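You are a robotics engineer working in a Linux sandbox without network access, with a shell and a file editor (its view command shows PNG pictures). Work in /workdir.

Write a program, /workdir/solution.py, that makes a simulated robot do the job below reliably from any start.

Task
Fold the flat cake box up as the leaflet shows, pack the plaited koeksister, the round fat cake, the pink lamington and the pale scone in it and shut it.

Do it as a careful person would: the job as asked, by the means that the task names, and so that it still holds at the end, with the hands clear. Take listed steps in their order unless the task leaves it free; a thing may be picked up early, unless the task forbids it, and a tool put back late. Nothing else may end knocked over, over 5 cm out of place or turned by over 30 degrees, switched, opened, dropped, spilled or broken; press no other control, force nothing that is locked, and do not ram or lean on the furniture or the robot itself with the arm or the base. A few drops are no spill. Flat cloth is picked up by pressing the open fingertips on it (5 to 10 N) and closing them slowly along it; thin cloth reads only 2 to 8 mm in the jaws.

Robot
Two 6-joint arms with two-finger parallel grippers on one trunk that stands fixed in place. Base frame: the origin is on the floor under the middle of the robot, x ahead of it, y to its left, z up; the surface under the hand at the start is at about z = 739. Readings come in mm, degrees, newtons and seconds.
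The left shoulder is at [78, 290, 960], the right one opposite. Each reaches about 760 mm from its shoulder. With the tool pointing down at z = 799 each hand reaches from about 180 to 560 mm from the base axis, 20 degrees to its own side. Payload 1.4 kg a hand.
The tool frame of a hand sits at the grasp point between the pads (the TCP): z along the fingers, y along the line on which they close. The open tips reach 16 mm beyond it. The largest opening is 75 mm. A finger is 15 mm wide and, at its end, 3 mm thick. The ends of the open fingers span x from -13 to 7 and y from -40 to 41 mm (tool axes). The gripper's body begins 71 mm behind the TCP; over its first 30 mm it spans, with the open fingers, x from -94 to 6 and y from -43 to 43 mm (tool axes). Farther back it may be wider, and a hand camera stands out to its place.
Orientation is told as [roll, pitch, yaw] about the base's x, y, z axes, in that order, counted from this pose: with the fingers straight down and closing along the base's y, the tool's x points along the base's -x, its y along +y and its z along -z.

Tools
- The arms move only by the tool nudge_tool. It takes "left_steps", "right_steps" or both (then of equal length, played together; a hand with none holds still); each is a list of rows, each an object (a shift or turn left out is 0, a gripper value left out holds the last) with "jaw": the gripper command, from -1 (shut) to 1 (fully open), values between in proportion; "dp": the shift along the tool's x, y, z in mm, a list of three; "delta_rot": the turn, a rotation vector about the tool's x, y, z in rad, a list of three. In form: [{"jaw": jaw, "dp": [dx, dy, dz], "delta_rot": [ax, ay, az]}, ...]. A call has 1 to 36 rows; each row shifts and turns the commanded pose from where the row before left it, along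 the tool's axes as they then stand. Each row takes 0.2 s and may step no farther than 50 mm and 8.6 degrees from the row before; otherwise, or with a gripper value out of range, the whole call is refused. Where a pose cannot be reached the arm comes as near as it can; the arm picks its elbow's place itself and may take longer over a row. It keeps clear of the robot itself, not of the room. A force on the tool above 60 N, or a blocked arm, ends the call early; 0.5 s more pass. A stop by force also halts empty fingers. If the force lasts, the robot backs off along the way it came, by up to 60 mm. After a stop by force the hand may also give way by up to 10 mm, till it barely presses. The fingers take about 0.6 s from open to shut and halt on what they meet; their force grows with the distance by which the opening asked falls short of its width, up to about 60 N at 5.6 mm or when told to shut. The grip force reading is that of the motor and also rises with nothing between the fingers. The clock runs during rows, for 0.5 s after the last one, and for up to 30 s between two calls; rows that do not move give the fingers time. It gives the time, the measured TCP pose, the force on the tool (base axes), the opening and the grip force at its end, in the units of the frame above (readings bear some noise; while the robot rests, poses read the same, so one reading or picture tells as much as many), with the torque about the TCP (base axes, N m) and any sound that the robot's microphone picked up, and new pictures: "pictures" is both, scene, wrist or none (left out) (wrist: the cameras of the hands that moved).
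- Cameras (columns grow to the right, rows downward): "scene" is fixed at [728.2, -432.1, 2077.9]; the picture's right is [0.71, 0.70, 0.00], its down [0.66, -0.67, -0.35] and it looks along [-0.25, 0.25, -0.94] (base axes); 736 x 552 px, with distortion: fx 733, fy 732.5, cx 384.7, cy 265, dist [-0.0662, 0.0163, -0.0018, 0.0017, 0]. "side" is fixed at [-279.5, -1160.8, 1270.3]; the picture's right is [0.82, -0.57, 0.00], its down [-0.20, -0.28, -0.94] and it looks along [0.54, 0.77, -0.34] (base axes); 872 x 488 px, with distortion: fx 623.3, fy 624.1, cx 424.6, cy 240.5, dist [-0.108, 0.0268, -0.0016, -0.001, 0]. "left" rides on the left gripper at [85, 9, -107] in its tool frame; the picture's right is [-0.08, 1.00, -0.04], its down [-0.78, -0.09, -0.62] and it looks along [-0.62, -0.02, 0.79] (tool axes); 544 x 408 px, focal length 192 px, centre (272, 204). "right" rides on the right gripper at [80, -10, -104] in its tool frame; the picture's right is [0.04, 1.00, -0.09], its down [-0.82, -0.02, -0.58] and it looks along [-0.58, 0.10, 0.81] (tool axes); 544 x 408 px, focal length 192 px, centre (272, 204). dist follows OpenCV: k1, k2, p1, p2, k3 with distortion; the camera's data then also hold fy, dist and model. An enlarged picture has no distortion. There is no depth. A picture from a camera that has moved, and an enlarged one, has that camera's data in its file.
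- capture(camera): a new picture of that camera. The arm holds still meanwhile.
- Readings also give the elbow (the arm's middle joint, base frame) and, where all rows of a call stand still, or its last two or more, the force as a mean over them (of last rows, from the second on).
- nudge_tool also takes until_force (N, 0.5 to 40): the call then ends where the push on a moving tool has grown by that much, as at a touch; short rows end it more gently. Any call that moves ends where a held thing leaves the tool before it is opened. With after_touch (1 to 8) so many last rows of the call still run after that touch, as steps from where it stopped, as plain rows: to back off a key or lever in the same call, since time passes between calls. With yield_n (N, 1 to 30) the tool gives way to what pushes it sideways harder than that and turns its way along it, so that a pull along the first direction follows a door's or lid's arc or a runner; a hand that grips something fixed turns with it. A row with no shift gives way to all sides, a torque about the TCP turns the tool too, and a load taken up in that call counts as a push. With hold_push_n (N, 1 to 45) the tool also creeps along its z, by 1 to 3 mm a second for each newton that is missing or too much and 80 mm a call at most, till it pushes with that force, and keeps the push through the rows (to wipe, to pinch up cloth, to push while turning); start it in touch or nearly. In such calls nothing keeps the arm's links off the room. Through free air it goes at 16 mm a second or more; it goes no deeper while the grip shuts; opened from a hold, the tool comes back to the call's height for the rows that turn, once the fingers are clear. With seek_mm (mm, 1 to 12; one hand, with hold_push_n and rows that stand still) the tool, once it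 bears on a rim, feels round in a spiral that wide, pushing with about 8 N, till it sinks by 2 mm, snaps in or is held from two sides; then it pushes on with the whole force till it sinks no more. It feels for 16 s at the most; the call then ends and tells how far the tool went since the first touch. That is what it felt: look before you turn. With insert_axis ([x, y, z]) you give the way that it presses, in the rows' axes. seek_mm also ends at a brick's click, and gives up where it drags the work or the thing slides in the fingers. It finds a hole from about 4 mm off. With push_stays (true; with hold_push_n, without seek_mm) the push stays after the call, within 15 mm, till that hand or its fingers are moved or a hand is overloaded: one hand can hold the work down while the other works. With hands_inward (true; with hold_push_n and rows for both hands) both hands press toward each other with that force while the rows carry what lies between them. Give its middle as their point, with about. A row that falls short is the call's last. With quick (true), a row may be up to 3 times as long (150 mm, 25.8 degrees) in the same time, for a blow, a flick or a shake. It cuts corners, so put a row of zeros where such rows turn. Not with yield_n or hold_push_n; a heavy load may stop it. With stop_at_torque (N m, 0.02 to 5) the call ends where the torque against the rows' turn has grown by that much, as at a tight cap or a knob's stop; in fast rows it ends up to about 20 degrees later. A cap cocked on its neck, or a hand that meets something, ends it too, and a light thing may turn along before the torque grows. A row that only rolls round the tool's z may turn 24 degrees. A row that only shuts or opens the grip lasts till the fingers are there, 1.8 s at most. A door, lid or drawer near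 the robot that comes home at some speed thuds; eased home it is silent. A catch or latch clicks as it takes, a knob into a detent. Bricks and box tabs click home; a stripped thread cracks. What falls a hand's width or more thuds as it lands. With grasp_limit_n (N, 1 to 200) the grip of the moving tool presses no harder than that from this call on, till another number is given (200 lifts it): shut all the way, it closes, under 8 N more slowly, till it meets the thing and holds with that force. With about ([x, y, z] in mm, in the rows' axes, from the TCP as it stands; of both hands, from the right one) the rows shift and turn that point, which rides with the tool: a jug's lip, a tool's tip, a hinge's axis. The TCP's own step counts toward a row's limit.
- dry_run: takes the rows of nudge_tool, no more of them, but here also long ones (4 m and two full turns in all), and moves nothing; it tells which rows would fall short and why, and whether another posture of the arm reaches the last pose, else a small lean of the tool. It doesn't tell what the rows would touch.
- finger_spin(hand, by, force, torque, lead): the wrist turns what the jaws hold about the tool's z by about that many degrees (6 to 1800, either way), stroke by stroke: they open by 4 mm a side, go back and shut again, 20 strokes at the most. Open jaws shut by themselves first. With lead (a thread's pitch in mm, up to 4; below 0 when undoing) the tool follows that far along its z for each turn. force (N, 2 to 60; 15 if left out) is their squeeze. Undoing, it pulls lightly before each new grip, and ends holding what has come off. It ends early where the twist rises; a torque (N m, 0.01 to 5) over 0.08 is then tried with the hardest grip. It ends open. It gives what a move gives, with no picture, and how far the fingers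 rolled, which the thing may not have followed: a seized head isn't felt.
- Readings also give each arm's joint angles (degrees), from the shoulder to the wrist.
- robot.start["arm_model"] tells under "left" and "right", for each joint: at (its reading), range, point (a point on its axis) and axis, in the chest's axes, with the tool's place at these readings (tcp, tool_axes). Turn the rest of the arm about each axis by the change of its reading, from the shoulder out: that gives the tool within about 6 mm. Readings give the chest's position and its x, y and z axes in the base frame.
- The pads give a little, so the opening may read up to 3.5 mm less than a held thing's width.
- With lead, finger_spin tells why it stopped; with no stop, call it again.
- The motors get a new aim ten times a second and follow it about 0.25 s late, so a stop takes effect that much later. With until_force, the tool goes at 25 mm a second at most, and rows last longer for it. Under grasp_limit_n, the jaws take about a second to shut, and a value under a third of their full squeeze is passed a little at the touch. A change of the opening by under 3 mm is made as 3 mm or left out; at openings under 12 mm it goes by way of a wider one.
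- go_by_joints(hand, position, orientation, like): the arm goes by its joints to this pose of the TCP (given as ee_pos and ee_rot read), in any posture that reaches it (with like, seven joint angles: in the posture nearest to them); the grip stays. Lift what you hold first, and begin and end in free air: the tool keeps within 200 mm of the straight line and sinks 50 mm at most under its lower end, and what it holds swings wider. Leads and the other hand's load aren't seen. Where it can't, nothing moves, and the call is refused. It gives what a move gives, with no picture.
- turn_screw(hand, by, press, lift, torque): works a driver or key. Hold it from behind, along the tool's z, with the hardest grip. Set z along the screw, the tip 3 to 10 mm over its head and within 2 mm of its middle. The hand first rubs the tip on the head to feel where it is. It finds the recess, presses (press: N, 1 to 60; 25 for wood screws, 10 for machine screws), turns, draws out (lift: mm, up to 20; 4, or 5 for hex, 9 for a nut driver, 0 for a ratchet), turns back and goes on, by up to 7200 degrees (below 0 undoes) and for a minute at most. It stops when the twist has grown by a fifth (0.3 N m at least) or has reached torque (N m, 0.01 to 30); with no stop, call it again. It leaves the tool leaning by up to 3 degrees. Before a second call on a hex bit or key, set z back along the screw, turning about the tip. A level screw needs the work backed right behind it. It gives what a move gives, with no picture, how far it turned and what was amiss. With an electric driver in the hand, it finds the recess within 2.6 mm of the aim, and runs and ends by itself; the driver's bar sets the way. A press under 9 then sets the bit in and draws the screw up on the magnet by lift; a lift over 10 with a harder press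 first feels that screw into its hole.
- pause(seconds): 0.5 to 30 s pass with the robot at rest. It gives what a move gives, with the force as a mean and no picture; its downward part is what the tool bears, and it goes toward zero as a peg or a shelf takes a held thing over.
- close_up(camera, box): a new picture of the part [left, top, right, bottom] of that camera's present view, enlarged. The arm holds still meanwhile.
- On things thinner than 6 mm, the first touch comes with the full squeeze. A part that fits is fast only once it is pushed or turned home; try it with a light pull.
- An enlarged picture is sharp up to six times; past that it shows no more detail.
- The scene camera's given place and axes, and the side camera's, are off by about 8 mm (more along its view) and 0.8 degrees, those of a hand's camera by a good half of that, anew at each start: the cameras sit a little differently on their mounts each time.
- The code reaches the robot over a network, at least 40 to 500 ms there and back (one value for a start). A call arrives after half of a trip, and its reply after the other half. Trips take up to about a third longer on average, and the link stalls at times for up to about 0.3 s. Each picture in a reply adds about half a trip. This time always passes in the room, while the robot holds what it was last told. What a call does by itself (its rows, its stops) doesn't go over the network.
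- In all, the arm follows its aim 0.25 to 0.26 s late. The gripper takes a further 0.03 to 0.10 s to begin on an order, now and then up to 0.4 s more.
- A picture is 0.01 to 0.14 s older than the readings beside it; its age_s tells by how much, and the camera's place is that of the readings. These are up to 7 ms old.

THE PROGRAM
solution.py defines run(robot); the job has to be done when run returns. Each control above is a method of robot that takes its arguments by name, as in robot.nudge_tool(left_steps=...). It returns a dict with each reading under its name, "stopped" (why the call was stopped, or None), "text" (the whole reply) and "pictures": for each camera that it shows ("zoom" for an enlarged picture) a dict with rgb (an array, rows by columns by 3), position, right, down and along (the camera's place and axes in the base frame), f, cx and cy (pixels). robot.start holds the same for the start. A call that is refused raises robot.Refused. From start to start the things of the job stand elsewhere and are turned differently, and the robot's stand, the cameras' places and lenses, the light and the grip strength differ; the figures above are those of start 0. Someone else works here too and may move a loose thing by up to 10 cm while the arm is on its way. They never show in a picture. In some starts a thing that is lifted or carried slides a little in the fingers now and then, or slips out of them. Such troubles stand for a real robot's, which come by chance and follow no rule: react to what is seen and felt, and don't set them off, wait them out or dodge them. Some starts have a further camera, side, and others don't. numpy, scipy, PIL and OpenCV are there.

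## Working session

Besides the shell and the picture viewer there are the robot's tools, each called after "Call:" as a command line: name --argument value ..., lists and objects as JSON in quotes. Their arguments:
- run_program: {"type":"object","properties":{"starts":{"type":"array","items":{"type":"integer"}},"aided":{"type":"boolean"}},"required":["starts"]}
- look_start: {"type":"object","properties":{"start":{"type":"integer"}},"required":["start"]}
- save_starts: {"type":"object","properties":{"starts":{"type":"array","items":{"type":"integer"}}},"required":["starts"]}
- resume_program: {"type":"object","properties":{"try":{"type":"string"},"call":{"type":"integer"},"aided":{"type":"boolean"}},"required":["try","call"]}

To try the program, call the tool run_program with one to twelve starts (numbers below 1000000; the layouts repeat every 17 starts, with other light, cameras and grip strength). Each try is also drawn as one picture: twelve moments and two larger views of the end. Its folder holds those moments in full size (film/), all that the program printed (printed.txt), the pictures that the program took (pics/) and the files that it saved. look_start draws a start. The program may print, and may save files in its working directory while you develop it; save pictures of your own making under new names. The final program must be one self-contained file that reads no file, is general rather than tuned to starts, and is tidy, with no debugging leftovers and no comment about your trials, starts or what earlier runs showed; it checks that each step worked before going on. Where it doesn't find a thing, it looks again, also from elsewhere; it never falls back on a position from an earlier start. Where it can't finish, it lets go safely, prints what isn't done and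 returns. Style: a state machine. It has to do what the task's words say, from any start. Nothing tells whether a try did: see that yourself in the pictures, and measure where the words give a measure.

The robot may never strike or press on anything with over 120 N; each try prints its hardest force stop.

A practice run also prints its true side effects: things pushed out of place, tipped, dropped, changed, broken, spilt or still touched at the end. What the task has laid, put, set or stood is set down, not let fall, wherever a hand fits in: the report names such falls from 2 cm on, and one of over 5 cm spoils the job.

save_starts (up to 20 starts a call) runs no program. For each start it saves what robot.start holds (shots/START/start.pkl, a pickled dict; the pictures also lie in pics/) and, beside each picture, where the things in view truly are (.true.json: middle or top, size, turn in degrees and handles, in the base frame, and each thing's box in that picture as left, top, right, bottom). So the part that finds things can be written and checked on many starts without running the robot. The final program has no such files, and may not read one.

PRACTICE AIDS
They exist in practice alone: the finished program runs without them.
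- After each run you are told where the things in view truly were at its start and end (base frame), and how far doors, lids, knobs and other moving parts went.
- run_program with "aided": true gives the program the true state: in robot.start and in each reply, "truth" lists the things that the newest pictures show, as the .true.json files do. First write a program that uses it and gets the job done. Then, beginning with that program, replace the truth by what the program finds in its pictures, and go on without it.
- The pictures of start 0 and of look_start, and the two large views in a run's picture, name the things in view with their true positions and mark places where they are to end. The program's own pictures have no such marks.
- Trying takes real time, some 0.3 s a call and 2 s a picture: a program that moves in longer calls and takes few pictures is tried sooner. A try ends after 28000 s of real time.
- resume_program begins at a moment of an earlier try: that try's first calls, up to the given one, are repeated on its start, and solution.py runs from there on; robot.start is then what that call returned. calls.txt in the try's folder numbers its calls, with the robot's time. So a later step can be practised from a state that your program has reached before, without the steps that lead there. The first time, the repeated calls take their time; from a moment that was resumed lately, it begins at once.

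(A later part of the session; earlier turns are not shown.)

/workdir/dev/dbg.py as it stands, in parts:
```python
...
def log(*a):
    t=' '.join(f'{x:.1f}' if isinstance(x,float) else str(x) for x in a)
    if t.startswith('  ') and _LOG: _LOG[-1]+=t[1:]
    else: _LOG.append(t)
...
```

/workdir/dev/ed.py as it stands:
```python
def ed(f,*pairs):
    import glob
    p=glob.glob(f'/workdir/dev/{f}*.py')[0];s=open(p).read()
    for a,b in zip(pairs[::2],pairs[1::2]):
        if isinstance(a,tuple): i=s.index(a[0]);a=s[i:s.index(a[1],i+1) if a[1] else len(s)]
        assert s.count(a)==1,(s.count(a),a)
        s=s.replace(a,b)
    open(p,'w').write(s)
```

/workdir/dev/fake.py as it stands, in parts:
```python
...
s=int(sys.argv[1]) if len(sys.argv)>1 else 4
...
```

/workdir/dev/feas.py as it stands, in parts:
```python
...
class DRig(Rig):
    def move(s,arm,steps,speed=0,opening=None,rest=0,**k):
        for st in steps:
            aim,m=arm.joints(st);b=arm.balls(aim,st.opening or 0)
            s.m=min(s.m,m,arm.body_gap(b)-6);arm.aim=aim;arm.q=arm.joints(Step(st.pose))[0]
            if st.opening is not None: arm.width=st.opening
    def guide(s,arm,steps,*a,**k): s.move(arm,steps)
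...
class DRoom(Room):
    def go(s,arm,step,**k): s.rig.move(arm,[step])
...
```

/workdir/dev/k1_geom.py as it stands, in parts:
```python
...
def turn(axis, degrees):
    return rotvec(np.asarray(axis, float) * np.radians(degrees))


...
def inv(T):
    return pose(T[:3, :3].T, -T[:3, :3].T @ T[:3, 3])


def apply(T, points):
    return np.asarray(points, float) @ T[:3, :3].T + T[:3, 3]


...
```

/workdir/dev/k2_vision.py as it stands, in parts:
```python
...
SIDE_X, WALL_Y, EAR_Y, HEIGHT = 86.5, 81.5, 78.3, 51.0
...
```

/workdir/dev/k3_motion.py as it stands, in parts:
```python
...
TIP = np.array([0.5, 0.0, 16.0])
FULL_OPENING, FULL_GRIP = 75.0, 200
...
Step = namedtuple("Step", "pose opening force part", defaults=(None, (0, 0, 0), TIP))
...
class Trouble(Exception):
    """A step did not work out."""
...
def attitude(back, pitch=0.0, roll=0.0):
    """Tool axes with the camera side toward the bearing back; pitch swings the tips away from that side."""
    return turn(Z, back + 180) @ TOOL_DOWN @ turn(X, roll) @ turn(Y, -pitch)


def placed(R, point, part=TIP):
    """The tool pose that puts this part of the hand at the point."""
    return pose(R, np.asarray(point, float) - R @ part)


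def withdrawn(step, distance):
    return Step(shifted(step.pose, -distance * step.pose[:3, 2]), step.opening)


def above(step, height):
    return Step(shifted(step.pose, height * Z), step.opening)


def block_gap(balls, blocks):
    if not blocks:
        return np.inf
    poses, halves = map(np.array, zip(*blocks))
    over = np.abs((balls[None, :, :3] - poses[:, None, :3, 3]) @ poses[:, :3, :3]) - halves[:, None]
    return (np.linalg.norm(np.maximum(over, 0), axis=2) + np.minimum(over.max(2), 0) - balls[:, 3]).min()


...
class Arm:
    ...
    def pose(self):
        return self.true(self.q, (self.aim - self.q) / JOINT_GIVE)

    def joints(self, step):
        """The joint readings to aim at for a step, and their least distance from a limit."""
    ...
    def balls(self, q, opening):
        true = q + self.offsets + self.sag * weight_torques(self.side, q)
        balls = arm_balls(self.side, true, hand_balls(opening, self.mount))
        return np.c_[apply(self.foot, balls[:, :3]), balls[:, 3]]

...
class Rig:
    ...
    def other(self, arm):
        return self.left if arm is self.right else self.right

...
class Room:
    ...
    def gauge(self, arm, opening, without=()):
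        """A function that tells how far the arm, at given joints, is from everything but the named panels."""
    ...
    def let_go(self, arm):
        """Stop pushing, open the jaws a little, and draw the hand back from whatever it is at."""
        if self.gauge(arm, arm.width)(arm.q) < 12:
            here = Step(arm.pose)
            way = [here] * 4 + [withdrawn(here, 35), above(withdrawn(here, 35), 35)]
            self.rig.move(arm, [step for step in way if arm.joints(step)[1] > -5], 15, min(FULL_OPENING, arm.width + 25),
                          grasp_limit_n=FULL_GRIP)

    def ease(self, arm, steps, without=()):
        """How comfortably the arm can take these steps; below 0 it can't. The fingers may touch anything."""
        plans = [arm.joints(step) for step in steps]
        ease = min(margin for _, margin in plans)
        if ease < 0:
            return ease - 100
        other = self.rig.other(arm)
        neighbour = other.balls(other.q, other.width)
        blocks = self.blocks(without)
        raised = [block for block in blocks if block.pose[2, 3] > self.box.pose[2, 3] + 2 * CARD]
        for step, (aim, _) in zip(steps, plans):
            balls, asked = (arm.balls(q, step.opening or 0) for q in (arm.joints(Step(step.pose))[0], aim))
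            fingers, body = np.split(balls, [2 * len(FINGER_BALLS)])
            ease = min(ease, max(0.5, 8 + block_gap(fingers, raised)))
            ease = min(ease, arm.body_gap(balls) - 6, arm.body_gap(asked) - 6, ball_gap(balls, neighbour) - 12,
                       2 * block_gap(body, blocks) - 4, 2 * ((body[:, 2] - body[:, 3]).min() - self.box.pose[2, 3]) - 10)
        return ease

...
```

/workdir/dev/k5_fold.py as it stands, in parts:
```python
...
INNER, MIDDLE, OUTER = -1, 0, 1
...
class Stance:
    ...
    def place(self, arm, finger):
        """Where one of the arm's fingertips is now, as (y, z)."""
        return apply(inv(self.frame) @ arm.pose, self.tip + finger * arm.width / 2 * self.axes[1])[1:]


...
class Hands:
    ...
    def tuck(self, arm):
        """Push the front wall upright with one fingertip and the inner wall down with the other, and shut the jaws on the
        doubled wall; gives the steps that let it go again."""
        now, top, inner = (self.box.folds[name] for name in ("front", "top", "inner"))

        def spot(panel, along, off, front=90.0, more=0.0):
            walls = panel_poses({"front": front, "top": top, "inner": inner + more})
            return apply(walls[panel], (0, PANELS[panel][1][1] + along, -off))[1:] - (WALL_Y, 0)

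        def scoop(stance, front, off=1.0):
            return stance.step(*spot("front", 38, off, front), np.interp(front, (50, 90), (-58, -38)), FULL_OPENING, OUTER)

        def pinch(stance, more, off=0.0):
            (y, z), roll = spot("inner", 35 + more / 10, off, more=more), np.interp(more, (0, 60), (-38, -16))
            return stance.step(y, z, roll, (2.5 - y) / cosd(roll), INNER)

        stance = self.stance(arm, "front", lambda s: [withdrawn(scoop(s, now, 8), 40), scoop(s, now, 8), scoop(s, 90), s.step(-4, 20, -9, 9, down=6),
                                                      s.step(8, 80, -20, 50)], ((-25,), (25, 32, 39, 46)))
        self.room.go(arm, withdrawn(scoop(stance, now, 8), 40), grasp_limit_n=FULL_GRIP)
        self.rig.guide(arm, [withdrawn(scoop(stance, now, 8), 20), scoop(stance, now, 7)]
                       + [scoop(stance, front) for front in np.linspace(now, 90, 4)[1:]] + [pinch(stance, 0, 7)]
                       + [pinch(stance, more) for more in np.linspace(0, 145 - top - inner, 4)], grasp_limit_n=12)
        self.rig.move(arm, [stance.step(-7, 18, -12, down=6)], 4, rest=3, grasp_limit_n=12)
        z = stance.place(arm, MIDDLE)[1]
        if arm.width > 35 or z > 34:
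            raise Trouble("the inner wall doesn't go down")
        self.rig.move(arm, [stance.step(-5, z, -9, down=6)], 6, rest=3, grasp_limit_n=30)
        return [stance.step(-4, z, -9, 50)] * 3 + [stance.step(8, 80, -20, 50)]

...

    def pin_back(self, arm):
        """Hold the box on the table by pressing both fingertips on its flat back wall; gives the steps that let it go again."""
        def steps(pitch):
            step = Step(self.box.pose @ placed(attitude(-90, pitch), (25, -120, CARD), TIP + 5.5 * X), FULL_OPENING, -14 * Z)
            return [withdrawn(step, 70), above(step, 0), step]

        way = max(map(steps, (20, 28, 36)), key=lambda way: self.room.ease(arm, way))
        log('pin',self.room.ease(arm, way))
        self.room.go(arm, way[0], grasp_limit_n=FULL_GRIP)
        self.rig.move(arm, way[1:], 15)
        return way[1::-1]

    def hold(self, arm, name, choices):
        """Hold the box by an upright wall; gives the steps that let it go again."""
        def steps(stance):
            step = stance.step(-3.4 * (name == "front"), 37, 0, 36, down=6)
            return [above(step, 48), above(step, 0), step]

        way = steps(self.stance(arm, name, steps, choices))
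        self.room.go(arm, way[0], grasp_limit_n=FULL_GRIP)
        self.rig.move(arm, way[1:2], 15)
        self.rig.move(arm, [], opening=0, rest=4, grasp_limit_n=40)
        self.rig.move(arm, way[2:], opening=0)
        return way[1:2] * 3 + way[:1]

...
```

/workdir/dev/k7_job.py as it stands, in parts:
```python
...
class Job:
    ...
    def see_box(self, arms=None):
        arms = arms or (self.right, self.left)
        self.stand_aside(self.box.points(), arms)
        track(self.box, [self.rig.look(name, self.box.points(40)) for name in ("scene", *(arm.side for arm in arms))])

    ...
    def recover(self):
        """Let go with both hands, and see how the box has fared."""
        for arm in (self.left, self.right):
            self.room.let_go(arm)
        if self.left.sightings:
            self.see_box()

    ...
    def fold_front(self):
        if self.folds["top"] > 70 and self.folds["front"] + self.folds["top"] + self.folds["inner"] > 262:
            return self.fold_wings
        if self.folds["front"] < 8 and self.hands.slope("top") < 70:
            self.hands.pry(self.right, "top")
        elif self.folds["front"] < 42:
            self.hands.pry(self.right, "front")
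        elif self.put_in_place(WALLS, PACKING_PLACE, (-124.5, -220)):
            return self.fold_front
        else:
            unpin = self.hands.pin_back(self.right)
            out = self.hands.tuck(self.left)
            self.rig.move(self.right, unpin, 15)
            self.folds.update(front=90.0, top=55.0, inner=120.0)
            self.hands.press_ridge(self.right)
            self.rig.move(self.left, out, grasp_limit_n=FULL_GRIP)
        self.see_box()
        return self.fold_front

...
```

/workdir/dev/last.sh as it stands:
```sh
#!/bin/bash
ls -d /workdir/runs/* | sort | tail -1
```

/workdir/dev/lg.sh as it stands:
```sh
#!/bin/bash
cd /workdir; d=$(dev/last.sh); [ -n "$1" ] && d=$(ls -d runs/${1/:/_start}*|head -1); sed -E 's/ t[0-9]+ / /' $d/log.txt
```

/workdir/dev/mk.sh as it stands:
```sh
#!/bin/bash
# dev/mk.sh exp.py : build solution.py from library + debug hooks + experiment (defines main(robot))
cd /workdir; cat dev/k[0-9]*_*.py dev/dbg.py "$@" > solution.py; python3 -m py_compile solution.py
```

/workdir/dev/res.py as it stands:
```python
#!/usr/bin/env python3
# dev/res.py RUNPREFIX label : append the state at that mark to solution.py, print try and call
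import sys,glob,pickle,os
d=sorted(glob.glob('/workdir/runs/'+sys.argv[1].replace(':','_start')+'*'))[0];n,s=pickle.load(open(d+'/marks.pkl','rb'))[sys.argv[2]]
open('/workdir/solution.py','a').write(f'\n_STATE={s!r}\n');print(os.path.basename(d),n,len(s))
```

```bash
cd /workdir; dev/mk.sh dev/x5.py; python3 dev/res.py 051:9 fold_front1; python3 dev/fake.py 9; head -28 /tmp/fake/log.txt | cut -c1-70; head -3 runs/051_start9/calls.txt | cut -c1-100; wc -l runs/051_start9/calls.txt;  dev/mk.sh dev/x5.py; python3 dev/res.py 049:9 fold_front1
```

```text
051_start9 347 17124
gave up fold_front
pin 20.3
#348 t3 r[27 -146 66] F[-1 -1 0] w75 |402,-130 y-2 F49 T7 I80 nS87 fS9
#349 t6 r[-6 -129 -26] F[-1 -1 0] w75
stance front 4.5 [-25.   81.5   0. ] [-9.1  0.  -4.2]
#350 t10 l[-40 126 74] F[0 0 0] w75
#351 t11 l[-24 110 68] F[0 0 0] w75 strain 1.8 lag 4.5
#352 t12 l[-19 95 58] F[0 0 0] w75 strain 1.8 lag 0.9
#353 t13 l[-19 79 69] F[0 0 0] w75 strain 3.6 lag 4.2
#354 t14 l[-20 68 67] F[0 0 0] w75 strain 3.7 lag 0.9
#355 t16 l[-21 57 60] F[0 0 0] w75 strain 0.9 lag 4.3
#356 t16 l[-21 68 56] F[0 0 0] w48 strain 1.0 lag 1.6
#357 t17 l[-19 66 47] F[0 0 0] w49 strain 2.2 lag 2.1
#358 t18 l[-20 66 40] F[0 0 0] w46 strain 2.5 lag 0.8
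#359 t20 l[-20 67 32] F[0 0 0] w39 strain 2.4 lag 0.2
#360 t21 l[-20 71 24] F[0 0 0] w29 strain 2.3 lag 0.0
#361 t24 l[-39 96 -7] F[0 0 0] w0
#362 t27 l[-37 96 -33] F[0 0 0] w0
#363 t29 r[27 -148 71] F[-1 -1 0] w75
stance front 7.2 [50.  81.5  0. ] [-9.8  0.  -1.7]
#364 t33 r[53 86 74] F[-1 -1 0] w0
#365 t34 r[52 86 50] F[-1 -1 0] w0
#366 t35 l[-37 96 -33] F[0 0 0] w0
#367 t38 r[27 56 -12] F[-1 -1 0] w0
#368 t40 r[5 33 -47] F[-1 -1 0] w0
#369 t42 r[-21 8 -77] F[-1 -1 0] w0
#370 t45 r[-50 -19 -102] F[-1 -1 0] w0
#371 t49 r[56 87 81] F[-1 -1 0] w0
#372 t51 l[-22 92 83] F[0 0 0] w50
1 2.5 s nudge_tool
2 5.2 s nudge_tool
3 5.3 s capture
392 runs/051_start9/calls.txt
049_start9 338 15468
```

Call:
resume_program --try "049_start9" --call 338 --aided true

```text
start 9: the program ran to its end; ended at 870 s after 108 calls; force stops 0; side effects: cake box front is still touched; cake box inner is still touched; cake box lid is still touched; picture: runs/052_start9/film.png
truly, at the start (base frame, mm): flat cake box middle [323.0, -163.0, 738.0], turned 175.0 degrees; plaited koeksister middle [558.0, 93.0, 752.0], turned 124.0 degrees; flat cake box inside top [323.0, -165.0, 740.0], turned 175.0 degrees; round fat cake middle [331.0, 75.0, 754.0], turned -180.0 degrees; pink lamington middle [393.0, 84.0, 755.0], turned 104.0 degrees; pale scone middle [469.0, 88.0, 754.0], turned 149.0 degrees; flat cake box left side middle [434.0, -174.0, 738.0], turned to 0.0 degrees (shut 90.0, open 0.0); flat cake box front wall middle [333.0, -56.0, 738.0], turned to -0.0 degrees (shut 90.0, open 0.0); flat cake box back wall middle [313.0, -270.0, 738.0], turned to -0.0 degrees (shut 90.0, open 0.0); flat cake box left front ear middle [444.0, -67.0, 738.0],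 turned to -0.0 degrees (shut 90.0, open 0.0); flat cake box left back ear middle [424.0, -280.0, 738.0], turned to 0.0 degrees (shut 90.0, open 0.0); flat cake box wall top middle [336.0, -28.0, 738.0], turned to -0.0 degrees (shut 90.0, open 0.0); flat cake box right side middle [211.0, -153.0, 738.0], turned to 0.0 degrees (shut 90.0, open 0.0); flat cake box inner wall middle [338.0, 1.0, 738.0], turned to -0.0 degrees (shut 90.0, open 0.0); flat cake box right front ear middle [221.0, -46.0, 738.0], turned to -0.0 degrees (shut 90.0, open 0.0); flat cake box right back ear middle [201.0, -259.0, 738.0], turned to 0.0 degrees (shut 90.0, open 0.0)
truly, at the end (base frame, mm): flat cake box middle [391.0, -119.0, 738.0], turned 174.0 degrees; plaited koeksister middle [558.0, 93.0, 752.0], turned 124.0 degrees; flat cake box inside top [391.0, -121.0, 740.0], turned 174.0 degrees; round fat cake middle [331.0, 75.0, 754.0], turned -180.0 degrees; pink lamington middle [393.0, 84.0, 755.0], turned 104.0 degrees; pale scone middle [469.0, 88.0, 754.0], turned 149.0 degrees; flat cake box inner wall middle [398.0, -49.0, 787.0], turned to 103.3 degrees (shut 90.0, open 0.0); flat cake box front wall middle [400.0, -31.0, 763.0], turned to 74.9 degrees (shut 90.0, open 0.0); flat cake box right front ear middle [343.0, -36.0, 763.0], turned to 90.7 degrees (shut 90.0, open 0.0); flat cake box wall top middle [401.0, -25.0, 791.0], turned to 19.4 degrees (shut 90.0, open 0.0); flat cake box back wall middle [381.0, -226.0, 738.0], turned to -0.0 degrees (shut 90.0, open 0.0); flat cake box left back ear middle [440.0, -203.0, 763.0], turned to 88.9 degrees (shut 90.0, open 0.0); flat cake box lid middle [370.0, -327.0, 738.0], turned to 0.0 degrees (shut 90.0, open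 0.0); flat cake box left front ear middle [456.0, -46.0, 763.0], turned to 89.1 degrees (shut 90.0, open 0.0); flat cake box right side middle [306.0, -110.0, 764.0], turned to 91.9 degrees (shut 90.0, open 0.0); flat cake box right back ear middle [327.0, -192.0, 763.0], turned to 87.9 degrees (shut 90.0, open 0.0)
truly, parts that move: flat cake box left side turns from 90 (shut) to 0 (open) degrees: 0 at the start, 0 to 91.6 on the way, 91.2 at the end; flat cake box front wall turns from 90 (shut) to 0 (open) degrees: -0 at the start, -0 to 91.4 on the way, 74.9 at the end; flat cake box back wall turns from 90 (shut) to 0 (open) degrees: -0 at the start, -8.8 to 0.9 on the way, -0 at the end; flat cake box left front ear turns from 90 (shut) to 0 (open) degrees: -0 at the start, -0 to 118.3 on the way, 89.1 at the end; flat cake box left back ear turns from 90 (shut) to 0 (open) degrees: 0 at the start, 0 to 89.1 on the way, 88.9 at the end; flat cake box wall top turns from 90 (shut) to 0 (open) degrees: -0 at the start, -0 to 64.6 on the way, 19.4 at the end; flat cake box right side turns from 90 (shut) to 0 (open) degrees: 0 at the start, 0 to 92 on the way, 91.9 at the end; flat cake box inner wall turns from 90 (shut) to 0 (open) degrees: -0 at the start, -0 to 131.2 on the way, 103.3 at the end
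fold_front trouble: the right arm stopped: stopped in row 7 (right hand): the arm was blocked; the commanded pose is now the measured one
fold_front trouble: the right hand can't get at the front
fold_front trouble: something holds the left hand back
fold_front trouble: the inner wall doesn't go down
gave up fold_front
```

```bash
cd /workdir; dev/lg.sh 052:9 | sed -n '10,200p' | sed -E 's/ strain / s/; s/ lag / l/' | cut -c1-130
```

```text
pin 20.3
#348 r[26 -147 69] F[-3 1 -1] w75
#349 r[21 -115 5] F[-1 0 13] w74
stance front 4.5 [-25.   81.5   0. ] [-9.1  0.  -4.2]
#350 l[-38 126 74] F[1 0 1] w75
#351 l[-28 111 67] F[-1 3 5] w75 s2.3 l0.5
#352 l[-20 95 57] F[-5 4 4] w75 s2.8 l0.6
#353 l[-19 82 60] F[0 0 -4] w75 |402,-130 y-2 TILT1 F53 s5.7 l3.3
#354 l[-20 72 61] F[-1 3 -3] w75 F64 s9.6 l4.5
#355 l[-20 61 60] F[-3 5 0] w75 F78 s13.6 l4.8
#356 l[-20 66 56] F[-6 4 2] w63 |402,-130 y-2 F79 s11.1 l1.6
#357 l[-20 72 46] F[-5 7 4] w50 |402,-131 y-2 F76 I92 s15.1 l3.8
#358 l[-19 66 42] F[-1 4 1] w45 g1 F87 I96 s12.5 l3.0
#359 l[-19 67 37] F[-1 4 5] w37 g2 F90 T10 I109 s10.1 l5.2
#360 l[-18 70 30] F[-4 7 3] w28 g2 T12 I128 nFE90 s9.9 l5.6
#361 l[-16 73 27] F[-2 3 9] w18 g7 T27 I131 nS88
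#362 l[-15 76 26] F[-1 0 5] w12 g26 T41 I128
#363 r[25 -147 58] F[-4 2 -2] w75 |402,-130 y-2 TILT7 T57 I122 B-3 L-1
stance front -2.3 [50.  81.5  0. ] [-9.8  0.  -1.7]
#364 r[55 86 68] F[1 -1 3] w0 g42 |401,-130 y-2 TILT7 T58
#365 r[56 87 47] F[-1 0 3] w0 g43
#366 l[-15 80 15] F[0 1 6] w9 g9 I121
#367 r[54 90 50] F[-1 -1 14] w0 g42
#368 r[52 91 50] F[1 0 21] w0 g42 |401,-130 y-2 TILT8 T60 I119
#369 r[48 92 47] F[-2 -2 27] w0 g42 T62 I118
#370 r[45 100 71] F[-3 -1 2] w0 g42 |402,-130 y-2 TILT7 T65 I115 STOP:stopped in row 7 (right hand): the arm was blocked; the comm
TROUBLE the right arm stopped: stopped in row 7 (right hand): the arm was blocked; the commanded pose is now the measured one
== fold_front2 370 cpu 1.3
#371 l[-37 99 88] F[-3 2 -3] w34 |396,-145 y-6 F52 T36 I84 nFE88
#372 r[52 121 90] F[0 0 -1] w25 |382,-193 y-8 F40 I88 nS89 nFE92
#373 r[-82 -217 212] F[1 1 1] w75
#374 l[-153 394 198] F[5 0 3] w75 B-0 L0
stance front 8.7 [ 0.  81.5  0. ] [-9.2  0.  -3.9]
#378 r[5 102 56] F[0 0 1] w75
#379 r[0 84 0] F[-2 -6 31] w74
#380 r[2 79 1] F[-4 0 28] w48 g11 |384,-184 y-9 F59 T33 I87
#381 r[-2 77 18] F[-4 8 29] w46 g9 |387,-194 y-9 F91 T36 I68 nFE119 fFE118
#382 nFE118 fFE117
#383 r[-3 88 65] F[-2 -4 -2] w75 |388,-193 y-10 F52 I71 nFE92 fFE89
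#384 r[-81 -215 289] F[-5 0 -5] w75
== fold_front3 387 cpu 2.0
place [ 406.7 -149.3  739.6] -2.0
stance near side 12.5 [-86.5 -30.    0. ] [-9.4  0.  -3.4]
#388 r[-89 -30 75] F[1 0 1] w44
#389 r[-91 -34 29] F[2 2 -1] w44
#390 r[-85 -34 28] F[0 1 1] w2 g34 |382,-194 y-11
#391 r[-86 -34 28] F[-2 -2 2] w2 g34 |404,-136 y-5
#392 r[-86 -29 73] F[5 2 -3] w44
#393 r[-109 -270 211] F[1 0 -2] w75
== fold_front4 396 cpu 2.4
pin 20.3
#397 r[22 -167 62] F[1 -1 1] w75
#398 r[19 -130 5] F[-4 1 18] w75
stance front 5.0 [-25.   81.5   0. ] [-9.1  0.  -4.2]
#399 l[-40 126 75] F[0 2 4] w75
#400 l[-28 109 67] F[-5 3 3] w75 s4.3 l1.0
#401 l[-20 93 59] F[-5 3 4] w75 s4.0 l0.8
#402 l[-20 81 61] F[0 2 -2] w75 |404,-136 y-5 TILT1 F55 s7.6 l3.6
#403 l[-20 71 60] F[-2 2 -1] w75 F66 s11.2 l4.1
#404 l[-20 60 59] F[-1 5 0] w75 F78 s14.5 l4.1
#405 l[-19 67 40] F[-5 5 0] w55 |404,-136 y-5 F77 s15.0 l2.7
#406 l[-18 67 37] F[0 3 1] w51 |404,-136 y-4 F78 I75 s14.2 l2.9
#407 l[-17 68 31] F[-1 4 2] w46 g1 I87 nFE91 s14.9 l1.8
#408 l[-17 67 28] F[0 4 4] w41 g5 F81 T30 I100 nFE89 s13.4 l2.6
#409 l[-17 68 25] F[-3 5 1] w35 g5 F85 T27 I111 s10.9 l4.3
#410 l[-16 75 18] F[-1 1 6] w14 g8 |404,-136 y-4 TILT1 F90 T50 I122 B-3 L2
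#411 l[-15 79 16] F[-2 1 9] w11 g27 |404,-137 y-4 TILT2 T56 B-9 L7 nFE90
#412 r[20 -164 53] F[-1 1 -2] w75 |403,-136 y-5 TILT7 T60 I119 B-4 L-1
TROUBLE the right hand can't get at the front
== fold_front5 412 cpu 2.6
#413 l[-18 64 31] F[1 0 -2] w34 |388,-112 y-5 TILT10 F86 T42 I104 B1 L1
#414 r[-92 -293 161] F[4 0 3] w75
#415 l[-131 324 200] F[2 -1 0] w75 |388,-115 y-5 T33 I87 nFE89
pin 24.0
#419 r[21 -166 60] F[-2 0 0] w75
#420 r[20 -130 5] F[-3 0 17] w75 |389,-115 y-5
stance front 8.5 [-25.   81.5   0. ] [-9.1  0.  -4.2]
#421 l[-40 90 90] F[-2 2 0] w75 F52
#422 l[-29 78 78] F[-3 2 0] w75 s2.5 l0.6
#423 l[-21 66 79] F[-5 7 9] w75 |391,-116 y-6 F56 T38 I84 nFE96 s11.7 l13.9
#424 l[-16 47 81] F[-7 7 8] w75 F65 I83 nS92 nFE106 s25.6 l18.4
#425 l[-16 47 82] F[-2 2 -1] w75 F59 nFE93
TROUBLE something holds the left hand back
== fold_front6 425 cpu 3.1
#426 l[-34 68 139] F[-1 0 -1] w75 F52 T36
#427 r[16 -150 68] F[0 0 -3] w75 |391,-119 y-6
#428 r[-89 -288 211] F[2 0 2] w75
#429 l[-141 326 198] F[3 2 3] w75
pin 24.3
#433 r[20 -166 62] F[-1 0 1] w75
#434 r[22 -129 5] F[-1 -3 18] w75
stance front 5.3 [-25.   81.5   0. ] [-9.1  0.  -4.2]
#435 l[-41 126 75] F[-1 1 1] w75
#436 l[-27 108 70] F[-5 3 4] w75 s2.7 l2.3
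#437 l[-20 92 59] F[-3 2 3] w75 s2.9 l0.9
#438 l[-20 80 61] F[7 -1 -6] w75 |391,-119 y-6 TILT1 F55 s4.8 l2.7
#439 l[-20 72 60] F[-1 2 -3] w75 |391,-119 y-6 F65 s10.0 l5.8
#440 l[-20 61 59] F[-1 3 -1] w75 F79 s13.9 l4.8
#441 l[-19 67 35] F[1 1 4] w58 F70 s13.0 l2.9
#442 l[-20 68 30] F[-5 7 7] w49 g12 F72 T29 I93 B-1 nFE92 s12.6 l2.5
#443 l[-20 67 31] F[2 6 2] w49 g9 T25 I97 B-0 s11.1 l4.3
#444 l[-20 67 30] F[0 4 4] w48 g8 F73 T24 I98 s10.1 l5.9
#445 l[-20 66 28] F[-5 7 7] w48 g7 s10.0 l7.1
#446 l[-18 64 25] F[-2 0 6] w46 g8 F75 T19 I103
TROUBLE the inner wall doesn't go down
== fold_front7 446 cpu 3.6
== end 446 cpu 3.6
```

```bash
cd /workdir; cat > /tmp/e.py <<'E'
exec(open('/workdir/dev/ed.py').read())
ed('k5',('        now, top, inner = (self.box.folds[name]','    def pin_back'),'''        def scoop(stance, front, off=2.5):
            y, z = turn(Z, front)[:2, :2] @ (38, -off)
            return stance.step(y, z, np.interp(front, (50, 90), (-58, -38)), np.interp(front, (65, 90), (75, 60)), OUTER)

        now = self.box.folds["front"]
        stance = self.stance(arm, "front", lambda s: [withdrawn(scoop(s, now, 10), 40), scoop(s, now, 10), scoop(s, 90),
                                                      s.step(-3.4, 22, 0, 9), s.step(8, 80, -20, 50)], ((-40,), (30, 37, 44, 23)))
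        self.room.go(arm, withdrawn(scoop(stance, now, 10), 40), grasp_limit_n=FULL_GRIP)
        self.rig.guide(arm, [withdrawn(scoop(stance, now, 10), 20), scoop(stance, now, 9)]
                       + [scoop(stance, front) for front in (*np.linspace(now, 90, 4)[1:], 90)] + [stance.step(1.5, 33, -38, 51, OUTER)])
        self.rig.guide(arm, [stance.step(1.5, *row, OUTER) for row in ((26, -33, 46), (21, -24, 39), (18, -16, 29))], grasp_limit_n=12)
        self.rig.move(arm, [stance.step(-7, 18, -9, down=6)], 4, rest=3, grasp_limit_n=12)
        z = stance.place(arm, MIDDLE)[1]
        if arm.width > 35 or z > 34:
            raise Trouble("the inner wall doesn't go down")
        self.rig.guide(arm, [stance.step(-3.4, z, 0)] * 2, grasp_limit_n=30)
        return [stance.step(-4, z, 0, 50)] * 3 + [stance.step(8, 80, -20, 50)]

    def press_ridge(self, arm):
        """While the other hand holds the doubled wall lightly, press on its ridge till both tabs click into their slots."""
        def steps(x, back, pitch):
            step = Step(self.box.pose @ placed(attitude(back, pitch), (x, WALL_Y - 6, HEIGHT + 6)), 0.0)
            return [above(step, height) for height in (25, 12, 5, 0)] + [step._replace(force=-down * Z) for down in (8, 16, 23, 30, 36)]

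        way = max(itertools.starmap(steps, itertools.product((45, 60), (-95, -115, -135), (12, 22))),
                  key=lambda way: min(12, self.room.ease(arm, way[:1] + way[-2:-1])))
        log('ridge',self.room.ease(arm, way[:1] + way[-2:-1]),apply(inv(self.box.pose)@way[3].pose,TIP),way[0].pose[:3,0]*10)
        self.room.go(arm, way[0], grasp_limit_n=FULL_GRIP)
        self.rig.move(self.rig.other(arm), [], opening=0, rest=2, grasp_limit_n=6)
        self.rig.guide(arm, way[1:3])
        clicks = self.rig.clicks
        for step in way[3:]:
            self.rig.move(arm, [step], 10, rest=1)
            if self.rig.clicks >= clicks + 2:
                self.box.folds.update(front=90.0, top=85.0, inner=95.0)
                break
        self.rig.move(arm, way[3::-1], 15)

''')
E
python3 /tmp/e.py; cat dev/places.py; dev/mk.sh dev/x5.py; python3 dev/res.py 051:9 fold_front1; python3 dev/fake.py 9; head -32 /tmp/fake/log.txt | cut -c1-70
```

```text
__name__='x'
exec(open('/workdir/dev/feas.py').read())
def scene(s):
    f=f'/tmp/scene{s}.pkl'
    if not os.path.exists(f):
        B=tbox(truth(s)['flat cake box']);v=View(start(s)['pictures']['scene'])
        c=fit_camera_to_blank(v,inv(search_blank(v,B[2,3])[0])@v.pose,(8,4,3),level=True)
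        c=inv(search_blank(v,B[2,3])[0])@v.pose if c is None else c
        v.palette=Palette.of_blank(v,c);v.pose=B@c;corner,fx=find_fixtures(v,B[2,3]);pickle.dump((corner,{k:tuple(b) for k,b in fx.items()},B),open(f,'wb'))
    corner,fx,B=pickle.load(open(f,'rb'));return corner,{k:Block(*b) for k,b in fx.items()},B
for s in range(17):
    corner,fx,B=scene(s);rig,box,room,h=mk(400,-200,0);box.pose=B;L,R=rig.left,rig.right;room.fixtures=fx
    f=lambda P:np.r_[P.pose[:2,3],bearing(P.pose[:,0])].round().astype(int)
    a=Place(box,fx,corner,np.array(FOLDING_PLACE),(-137,0))
    box.folds.update({n:90 for n in PANELS if 'side' in n or 'ear' in n[4:]});box.folds.update(front=50,top=7,inner=80)
    b=Place(box,fx,corner,np.array(PACKING_PLACE),(-124.5,-220));box.pose=b.pose;E=[]
    log=lambda *a:E.append(round(a[2])) or E.append(round(np.degrees(np.arcsin(-a[4][2]/10)))) if a[0]=='stance' else E.append(round(a[1]))
    rig.move(R,[Step(placed(attitude(180),[250,-500,960]),0)])
    try: h.pin_back(R);h.tuck(L);box.folds.update(front=90,top=55,inner=120);h.press_ridge(R)
    except Trouble as e: E.append(str(e))
    box.folds.update(front=90,top=90,inner=90);c=Place(box,fx,corner,np.array(PACKING_PLACE),(-124.5,-220))
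    print(s,'leaf',fx['leaflet'].pose[:2,3].round(),round(bearing(fx['leaflet'].pose[:,0])),f(a),f(b),E,f(c),flush=True)
051_start9 347 17124
gave up fold_front
pin 20.3
#348 t3 r[27 -146 66] F[-1 -1 0] w75 |402,-130 y-2 F49 T7 I80 nS87 fS9
#349 t6 r[-6 -129 -26] F[-1 -1 0] w75
stance front 8.8 [-40.   81.5   0. ] [-8.7  0.  -5. ]
#350 t10 l[-57 127 71] F[0 0 0] w75
#351 t11 l[-42 109 67] F[0 0 0] w75 strain 1.6 lag 3.7
#352 t12 l[-36 96 55] F[0 0 0] w75 strain 2.5 lag 1.1
#353 t13 l[-34 79 69] F[0 0 0] w75 strain 3.6 lag 5.4
#354 t14 l[-35 70 64] F[0 0 0] w68 strain 3.7 lag 1.1
#355 t16 l[-35 62 59] F[0 0 0] w60 strain 3.8 lag 0.2
#356 t16 l[-35 62 59] F[0 0 0] w60 strain 3.5 lag 0.2
#357 t17 l[-38 68 44] F[0 0 0] w51 strain 4.2 lag 7.7
#358 t18 l[-34 64 42] F[0 0 0] w46 strain 2.4 lag 2.3
#359 t19 l[-35 66 31] F[0 0 0] w39 strain 2.3 lag 0.5
#360 t20 l[-35 70 24] F[0 0 0] w29 strain 2.2 lag 0.1
#361 t24 l[-55 96 -6] F[0 0 0] w0
#362 t25 l[-35 78 -6] F[0 0 0] w0 strain 2.0 lag 0.2
#363 t26 l[-35 78 -6] F[0 0 0] w0 strain 2.0 lag 0.1
#364 t29 r[27 -148 71] F[-1 -1 0] w75
ridge 8.0 [60.  75.5 57. ] [-1.1 -9.2 -3.7]
#365 t31 r[62 76 80] F[-1 -1 0] w0
#366 t32 l[-35 78 -6] F[0 0 0] w0
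#367 t33 r[57 74 67] F[-1 -1 0] w0 strain 4.1 lag 3.4
#368 t34 r[59 75 61] F[-1 -1 0] w0 strain 4.3 lag 0.9
#369 t35 r[58 75 53] F[-1 -1 0] w0
#370 t37 r[38 58 25] F[-1 -1 0] w0
#371 t39 r[18 42 -1] F[-1 -1 0] w0
#372 t40 r[-1 27 -20] F[-1 -1 0] w0
#373 t42 r[-20 12 -38] F[-1 -1 0] w0
#374 t44 r[-37 -1 -52] F[-1 -1 0] w0
#375 t47 r[60 77 86] F[-1 -1 0] w0
#376 t49 l[-35 90 85] F[0 0 0] w50
```

```bash
cd /workdir; cat > /tmp/e.py <<'E'
exec(open('/workdir/dev/ed.py').read())
ed('k5',('        self.rig.guide(arm, [stance.step(-3.4, z, 0)] * 2','    def press_ridge'),'''        return [stance.step(-3.4, z, 0), stance.step(-3.4, z, 0, 50), stance.step(8, 80, -20, 50)]

''','doubled wall; gives the steps that let it go again.','doubled wall; gives the steps that hold it upright, let it go and leave it.',
'''    def hold(self, arm''','''    def roll_in(self, tucker, presser):
        """Roll the inner wall over the ears and lock it."""
        unpin = self.pin_back(presser)
        upright, loose, away = self.tuck(tucker)
        self.rig.move(presser, unpin, 15)
        self.rig.guide(tucker, [upright] * 3, grasp_limit_n=30)
        self.box.folds.update(front=90.0, top=55.0, inner=120.0)
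        locked = self.press_ridge(presser)
        self.rig.move(tucker, [loose] * 3 + [away], grasp_limit_n=FULL_GRIP)
        self.box.folds.update(zip(("front", "top", "inner"), (90.0, 85.0, 95.0) if locked else (52.0, 33.0, 87.0)))

    def hold(self, arm''','''                self.box.folds.update(front=90.0, top=85.0, inner=95.0)
''','','''        self.rig.move(arm, way[3::-1], 15)
''','''        self.rig.move(arm, way[3::-1], 15)
        return self.rig.clicks > clicks
''')
ed('k7',('            unpin = self.hands.pin_back','        self.see_box()'),'''            self.hands.roll_in(self.left, self.right)
''')
E
python3 /tmp/e.py; dev/mk.sh dev/x5.py; python3 dev/res.py 051:9 fold_front1; python3 dev/fake.py 9; grep -c . /tmp/fake/log.txt; dev/mk.sh dev/x5.py; python3 dev/res.py 049:9 fold_front1; cat > dev/lg.sh <<'E'
#!/bin/bash
cd /workdir; d=$(dev/last.sh); [ -n "$1" ] && d=$(ls -d runs/${1/:/_start}*|head -1); sed -E 's/ t[0-9]+ / /; s/ strain ([0-9]+)\.[0-9]/ s\1/; s/ lag ([0-9]+)\.[0-9]/ l\1/' $d/log.txt | cut -c1-140
E
```

```text
051_start9 347 17124
gave up fold_front
397
049_start9 338 15468
```

Call:
resume_program --try "049_start9" --call 338 --aided true

```text
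start 9: the program ran to its end; ended at 768 s after 52 calls; force stops 0; side effects: cake box back is still touched; picture: runs/053_start9/film.png
truly, at the start (base frame, mm): flat cake box middle [323.0, -163.0, 738.0], turned 175.0 degrees; plaited koeksister middle [558.0, 93.0, 752.0], turned 124.0 degrees; flat cake box inside top [323.0, -165.0, 740.0], turned 175.0 degrees; round fat cake middle [331.0, 75.0, 754.0], turned -180.0 degrees; pink lamington middle [393.0, 84.0, 755.0], turned 104.0 degrees; pale scone middle [469.0, 88.0, 754.0], turned 149.0 degrees; flat cake box left side middle [434.0, -174.0, 738.0], turned to 0.0 degrees (shut 90.0, open 0.0); flat cake box front wall middle [333.0, -56.0, 738.0], turned to -0.0 degrees (shut 90.0, open 0.0); flat cake box back wall middle [313.0, -270.0, 738.0], turned to -0.0 degrees (shut 90.0, open 0.0); flat cake box left front ear middle [444.0, -67.0, 738.0], turned to -0.0 degrees (shut 90.0, open 0.0); flat cake box left back ear middle [424.0, -280.0, 738.0], turned to 0.0 degrees (shut 90.0, open 0.0); flat cake box wall top middle [336.0, -28.0, 738.0], turned to -0.0 degrees (shut 90.0, open 0.0); flat cake box right side middle [211.0, -153.0, 738.0], turned to 0.0 degrees (shut 90.0, open 0.0); flat cake box inner wall middle [338.0, 1.0, 738.0], turned to -0.0 degrees (shut 90.0, open 0.0); flat cake box right front ear middle [221.0, -46.0, 738.0], turned to -0.0 degrees (shut 90.0, open 0.0); flat cake box right back ear middle [201.0, -259.0, 738.0], turned to 0.0 degrees (shut 90.0, open 0.0)
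truly, at the end (base frame, mm): flat cake box middle [379.0, -127.0, 738.0], turned 180.0 degrees; plaited koeksister middle [558.0, 93.0, 752.0], turned 124.0 degrees; flat cake box inside top [379.0, -129.0, 740.0], turned 180.0 degrees; round fat cake middle [331.0, 75.0, 754.0], turned -180.0 degrees; pink lamington middle [393.0, 84.0, 755.0], turned 104.0 degrees; pale scone middle [469.0, 88.0, 754.0], turned 149.0 degrees; flat cake box back wall middle [378.0, -235.0, 738.0], turned to -0.0 degrees (shut 90.0, open 0.0); flat cake box left back ear middle [436.0, -206.0, 763.0], turned to 89.0 degrees (shut 90.0, open 0.0); flat cake box lid middle [378.0, -337.0, 738.0], turned to 0.1 degrees (shut 90.0, open 0.0); flat cake box right back ear middle [320.0, -206.0, 764.0], turned to 87.9 degrees (shut 90.0, open 0.0); flat cake box left lid wing middle [480.0, -340.0, 738.0], turned to 0.1 degrees (shut 90.0, open 0.0); flat cake box left side middle [465.0, -128.0, 764.0], turned to 91.6 degrees (shut 90.0, open 0.0); flat cake box right lid wing middle [276.0, -340.0, 738.0], turned to 0.1 degrees (shut 90.0, open 0.0); flat cake box right side middle [292.0, -127.0, 764.0], turned to 89.5 degrees (shut 90.0, open 0.0); flat cake box lid flap middle [378.0, -434.0, 739.0], turned to 0.1 degrees (shut 90.0, open 0.0); flat cake box left front ear middle [436.0, -49.0, 763.0], turned to 89.2 degrees (shut 90.0, open 0.0)
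truly, parts that move: flat cake box left side turns from 90 (shut) to 0 (open) degrees: 0 at the start, 0 to 91.6 on the way, 91.6 at the end; flat cake box front wall turns from 90 (shut) to 0 (open) degrees: -0 at the start, -0 to 90.6 on the way, 85.5 at the end; flat cake box back wall turns from 90 (shut) to 0 (open) degrees: -0 at the start, -0.3 to 1.6 on the way, -0 at the end; flat cake box left front ear turns from 90 (shut) to 0 (open) degrees: -0 at the start, -0 to 90.2 on the way, 89.2 at the end; flat cake box left back ear turns from 90 (shut) to 0 (open) degrees: 0 at the start, 0 to 89.1 on the way, 89 at the end; flat cake box wall top turns from 90 (shut) to 0 (open) degrees: -0 at the start, -0 to 56.8 on the way, 25.8 at the end; flat cake box right side turns from 90 (shut) to 0 (open) degrees: 0 at the start, 0 to 89.5 on the way, 89.5 at the end; flat cake box inner wall turns from 90 (shut) to 0 (open) degrees: -0 at the start, -0 to 130.2 on the way, 88.3 at the end
fold_front trouble: the left arm stopped: stopped in row 1 (left hand): the held thing left the tool; the commanded pose is now the measured one
fold_front trouble: something holds the left hand back
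fold_front trouble: the left hand can't get at the front
gave up fold_front
```

```bash
cd /workdir; dev/lg.sh 053:9 | sed -n '14,200p'
```

```text
#350 l[-56 127 71] F[1 0 0] w75
#351 l[-46 112 65] F[-3 2 3] w75 s3 l0
#352 l[-35 95 56] F[-2 3 2] w75 s2 l0
#353 l[-34 83 60] F[0 2 -3] w75 |403,-129 y-2 TILT1 F52 s6 l3
#354 l[-34 76 56] F[-2 4 -1] w68 F61 B1 s11 l5
#355 l[-34 69 54] F[0 4 -5] w60 g2 |402,-129 y-2 TILT1 F74 s16 l6
#356 l[-34 69 54] F[-1 6 1] w60 g3 F75 T6 s20 l5
#357 l[-34 81 42] F[1 3 3] w51 g3 |401,-134 y-1 F58 I106 B-0 s30 l10
#358 l[-34 82 41] F[1 0 -1] w50 |402,-134 y-1 F54 T9 STOP:stopped in row 1 (left hand): the held thing left the tool;
TROUBLE the left arm stopped: stopped in row 1 (left hand): the held thing left the tool; the commanded pose is now the measured one
== fold_front2 358 cpu 1.0
#359 l[-52 97 103] F[-1 1 -2] w75 |401,-134 y-1 F50 I88
#360 r[22 -130 70] F[7 0 -3] w75
#361 r[-119 -267 202] F[0 -1 -2] w75
#362 l[-119 352 196] F[0 -2 0] w75
pin 20.3
#366 r[26 -149 67] F[1 0 1] w75
#367 r[24 -119 5] F[-2 0 16] w74
stance front 8.9 [-40.   81.5   0. ] [-8.7  0.  -5. ]
#368 l[-55 124 75] F[2 0 2] w75
#369 l[-45 110 66] F[-2 2 4] w75 s2 l1
#370 l[-36 95 57] F[-2 2 3] w75 s2 l0
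#371 l[-36 83 60] F[-1 1 -3] w75 |401,-134 y-1 TILT1 F52 s1 l4
#372 l[-36 75 56] F[-1 2 -2] w68 F62 s7 l6
#373 l[-36 69 53] F[-1 3 1] w60 |401,-134 y-1 F75 s12 l6
#374 l[-37 64 55] F[3 1 -1] w60 |401,-134 y-1 TILT1 F83 B1 s12 l1
#375 l[-36 65 50] F[-1 0 4] w51 |401,-134 y-1 F89 B-0 s12 l0
#376 l[-35 65 43] F[-3 5 2] w46 g1 F90 I91 fFE90 s10 l2
#377 l[-34 66 35] F[-4 6 3] w37 g1 |402,-134 y-1 T11 I110 s9 l4
#378 l[-33 69 29] F[-3 5 4] w28 g2 T13 I128 nFE91 s10 l5
#379 l[-31 72 27] F[-1 2 7] w18 g9 |401,-134 y-1 T29 I130
#380 r[24 -150 66] F[-1 0 -2] w75 T30
#381 l[-32 77 23] F[-1 3 4] w9 g29 |399,-133 y-1 T55 I124 nS89 s34 l5
#382 l[-31 78 23] F[4 -5 -1] w8 g28 |398,-134 y-1 T57 I122
TROUBLE something holds the left hand back
== fold_front3 382 cpu 1.5
#383 l[-31 62 43] F[4 -5 -3] w34 g1 |379,-118 y-1 TILT10 F86 T32 I106 B2 L2 nFE89
#384 r[-97 -283 155] F[3 -3 2] w75 |380,-118 y-1 TILT10
#385 l[-92 347 199] F[2 -1 2] w74 |379,-127 y0 T26 I88 B-0 L0
pin 20.3
#389 r[25 -149 65] F[-2 0 2] w75 nS90 fFE89
#390 r[23 -117 5] F[-3 0 18] w74
TROUBLE the left hand can't get at the front
== fold_front4 390 cpu 1.9
== end 390 cpu 1.9
```

```bash
cd /workdir; cat > /tmp/e.py <<'E'
exec(open('/workdir/dev/ed.py').read())
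ed('k5','np.interp(front, (65, 90), (75, 60)), OUTER)','FULL_OPENING, OUTER)',
'''[1:], 90)] + [stance.step(1.5, 33, -38, 51, OUTER)])''','''[1:], 90, 90)]
                       + [stance.step(1.5, z, -38, width, OUTER) for z, width in ((36, 62), (33, 51))])''',
'''        self.rig.guide(tucker, [upright] * 3, grasp_limit_n=30)
''','''        self.rig.move(tucker, [upright], 6, rest=2, grasp_limit_n=30)
        self.rig.guide(tucker, [upright] * 2)
''')
ed('k3',('        """Stop pushing, open','    def ease'),'''        """Stop pushing, open the jaws as far as the fixtures allow, and draw the hand back from whatever it is at."""
        if self.gauge(arm, arm.width)(arm.q) < 12:
            here = Step(arm.pose)
            way = [here] * 4 + [withdrawn(here, 35), above(withdrawn(here, 35), 35)]
            roomy = block_gap(arm.balls(arm.q, FULL_OPENING), list(self.fixtures.values())) > 5
            self.rig.move(arm, [step for step in way if arm.joints(step)[1] > -5], 15,
                          FULL_OPENING if roomy else min(FULL_OPENING, arm.width + 15), grasp_limit_n=FULL_GRIP)

''')
E
python3 /tmp/e.py; dev/mk.sh dev/x5.py; python3 dev/res.py 051:9 fold_front1; python3 dev/fake.py 9; grep -c . /tmp/fake/log.txt; dev/mk.sh dev/x5.py; python3 dev/res.py 049:9 fold_front1
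```

```text
051_start9 347 17124
gave up fold_front
419
049_start9 338 15468
```

Call:
resume_program --try "049_start9" --call 338 --aided true

```text
start 9: the program ran to its end; ended at 744 s after 39 calls; force stops 0; side effects: cake box roll is still touched; cake box inner is still touched; picture: runs/054_start9/film.png
truly, at the start (base frame, mm): flat cake box middle [323.0, -163.0, 738.0], turned 175.0 degrees; plaited koeksister middle [558.0, 93.0, 752.0], turned 124.0 degrees; flat cake box inside top [323.0, -165.0, 740.0], turned 175.0 degrees; round fat cake middle [331.0, 75.0, 754.0], turned -180.0 degrees; pink lamington middle [393.0, 84.0, 755.0], turned 104.0 degrees; pale scone middle [469.0, 88.0, 754.0], turned 149.0 degrees; flat cake box left side middle [434.0, -174.0, 738.0], turned to 0.0 degrees (shut 90.0, open 0.0); flat cake box front wall middle [333.0, -56.0, 738.0], turned to -0.0 degrees (shut 90.0, open 0.0); flat cake box back wall middle [313.0, -270.0, 738.0], turned to -0.0 degrees (shut 90.0, open 0.0); flat cake box left front ear middle [444.0, -67.0, 738.0], turned to -0.0 degrees (shut 90.0, open 0.0); flat cake box left back ear middle [424.0, -280.0, 738.0], turned to 0.0 degrees (shut 90.0, open 0.0); flat cake box wall top middle [336.0, -28.0, 738.0], turned to -0.0 degrees (shut 90.0, open 0.0); flat cake box right side middle [211.0, -153.0, 738.0], turned to 0.0 degrees (shut 90.0, open 0.0); flat cake box inner wall middle [338.0, 1.0, 738.0], turned to -0.0 degrees (shut 90.0, open 0.0); flat cake box right front ear middle [221.0, -46.0, 738.0], turned to -0.0 degrees (shut 90.0, open 0.0); flat cake box right back ear middle [201.0, -259.0, 738.0], turned to 0.0 degrees (shut 90.0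, open 0.0)
truly, at the end (base frame, mm): flat cake box middle [395.0, -129.0, 738.0], turned 177.0 degrees; plaited koeksister middle [558.0, 93.0, 752.0], turned 124.0 degrees; flat cake box inside top [395.0, -131.0, 740.0], turned 177.0 degrees; round fat cake middle [331.0, 75.0, 754.0], turned -180.0 degrees; pink lamington middle [393.0, 84.0, 755.0], turned 104.0 degrees; pale scone middle [469.0, 88.0, 754.0], turned 149.0 degrees; flat cake box left front ear middle [456.0, -54.0, 763.0], turned to 89.9 degrees (shut 90.0, open 0.0); flat cake box wall top middle [399.0, -51.0, 791.0], turned to 57.9 degrees (shut 90.0, open 0.0); flat cake box inner wall middle [398.0, -68.0, 772.0], turned to 88.1 degrees (shut 90.0, open 0.0); flat cake box front wall middle [399.0, -48.0, 764.0], turned to 90.4 degrees (shut 90.0, open 0.0); flat cake box left side middle [481.0, -134.0, 764.0], turned to 91.5 degrees (shut 90.0, open 0.0); flat cake box right front ear middle [341.0, -48.0, 765.0], turned to 89.9 degrees (shut 90.0, open 0.0); flat cake box right side middle [308.0, -125.0, 764.0], turned to 88.6 degrees (shut 90.0, open 0.0); flat cake box left back ear middle [448.0, -211.0, 763.0], turned to 89.0 degrees (shut 90.0, open 0.0); enamel cake tray middle [448.0, 88.0, 743.0], turned 86.0 degrees; flat cake box right back ear middle [332.0, -205.0, 765.0], turned to 88.0 degrees (shut 90.0, open 0.0)
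truly, parts that move: flat cake box left side turns from 90 (shut) to 0 (open) degrees: 0 at the start, 0 to 91.5 on the way, 91.5 at the end; flat cake box front wall turns from 90 (shut) to 0 (open) degrees: -0 at the start, -0 to 90.6 on the way, 90.4 at the end; flat cake box back wall turns from 90 (shut) to 0 (open) degrees: -0 at the start, -1 to 0.7 on the way, -1 at the end; flat cake box left front ear turns from 90 (shut) to 0 (open) degrees: -0 at the start, -0 to 90 on the way, 89.9 at the end; flat cake box left back ear turns from 90 (shut) to 0 (open) degrees: 0 at the start, 0 to 89.1 on the way, 89 at the end; flat cake box wall top turns from 90 (shut) to 0 (open) degrees: -0 at the start, -0 to 58.4 on the way, 57.9 at the end; flat cake box right side turns from 90 (shut) to 0 (open) degrees: 0 at the start, 0 to 88.6 on the way, 88.6 at the end; flat cake box inner wall turns from 90 (shut) to 0 (open) degrees: -0 at the start, -0 to 130.4 on the way, 88.1 at the end
fold_front trouble: the right arm stopped: out of reach
fold_front trouble: the left arm stopped: out of reach
fold_front trouble: the left arm stopped: out of reach
gave up fold_front
```

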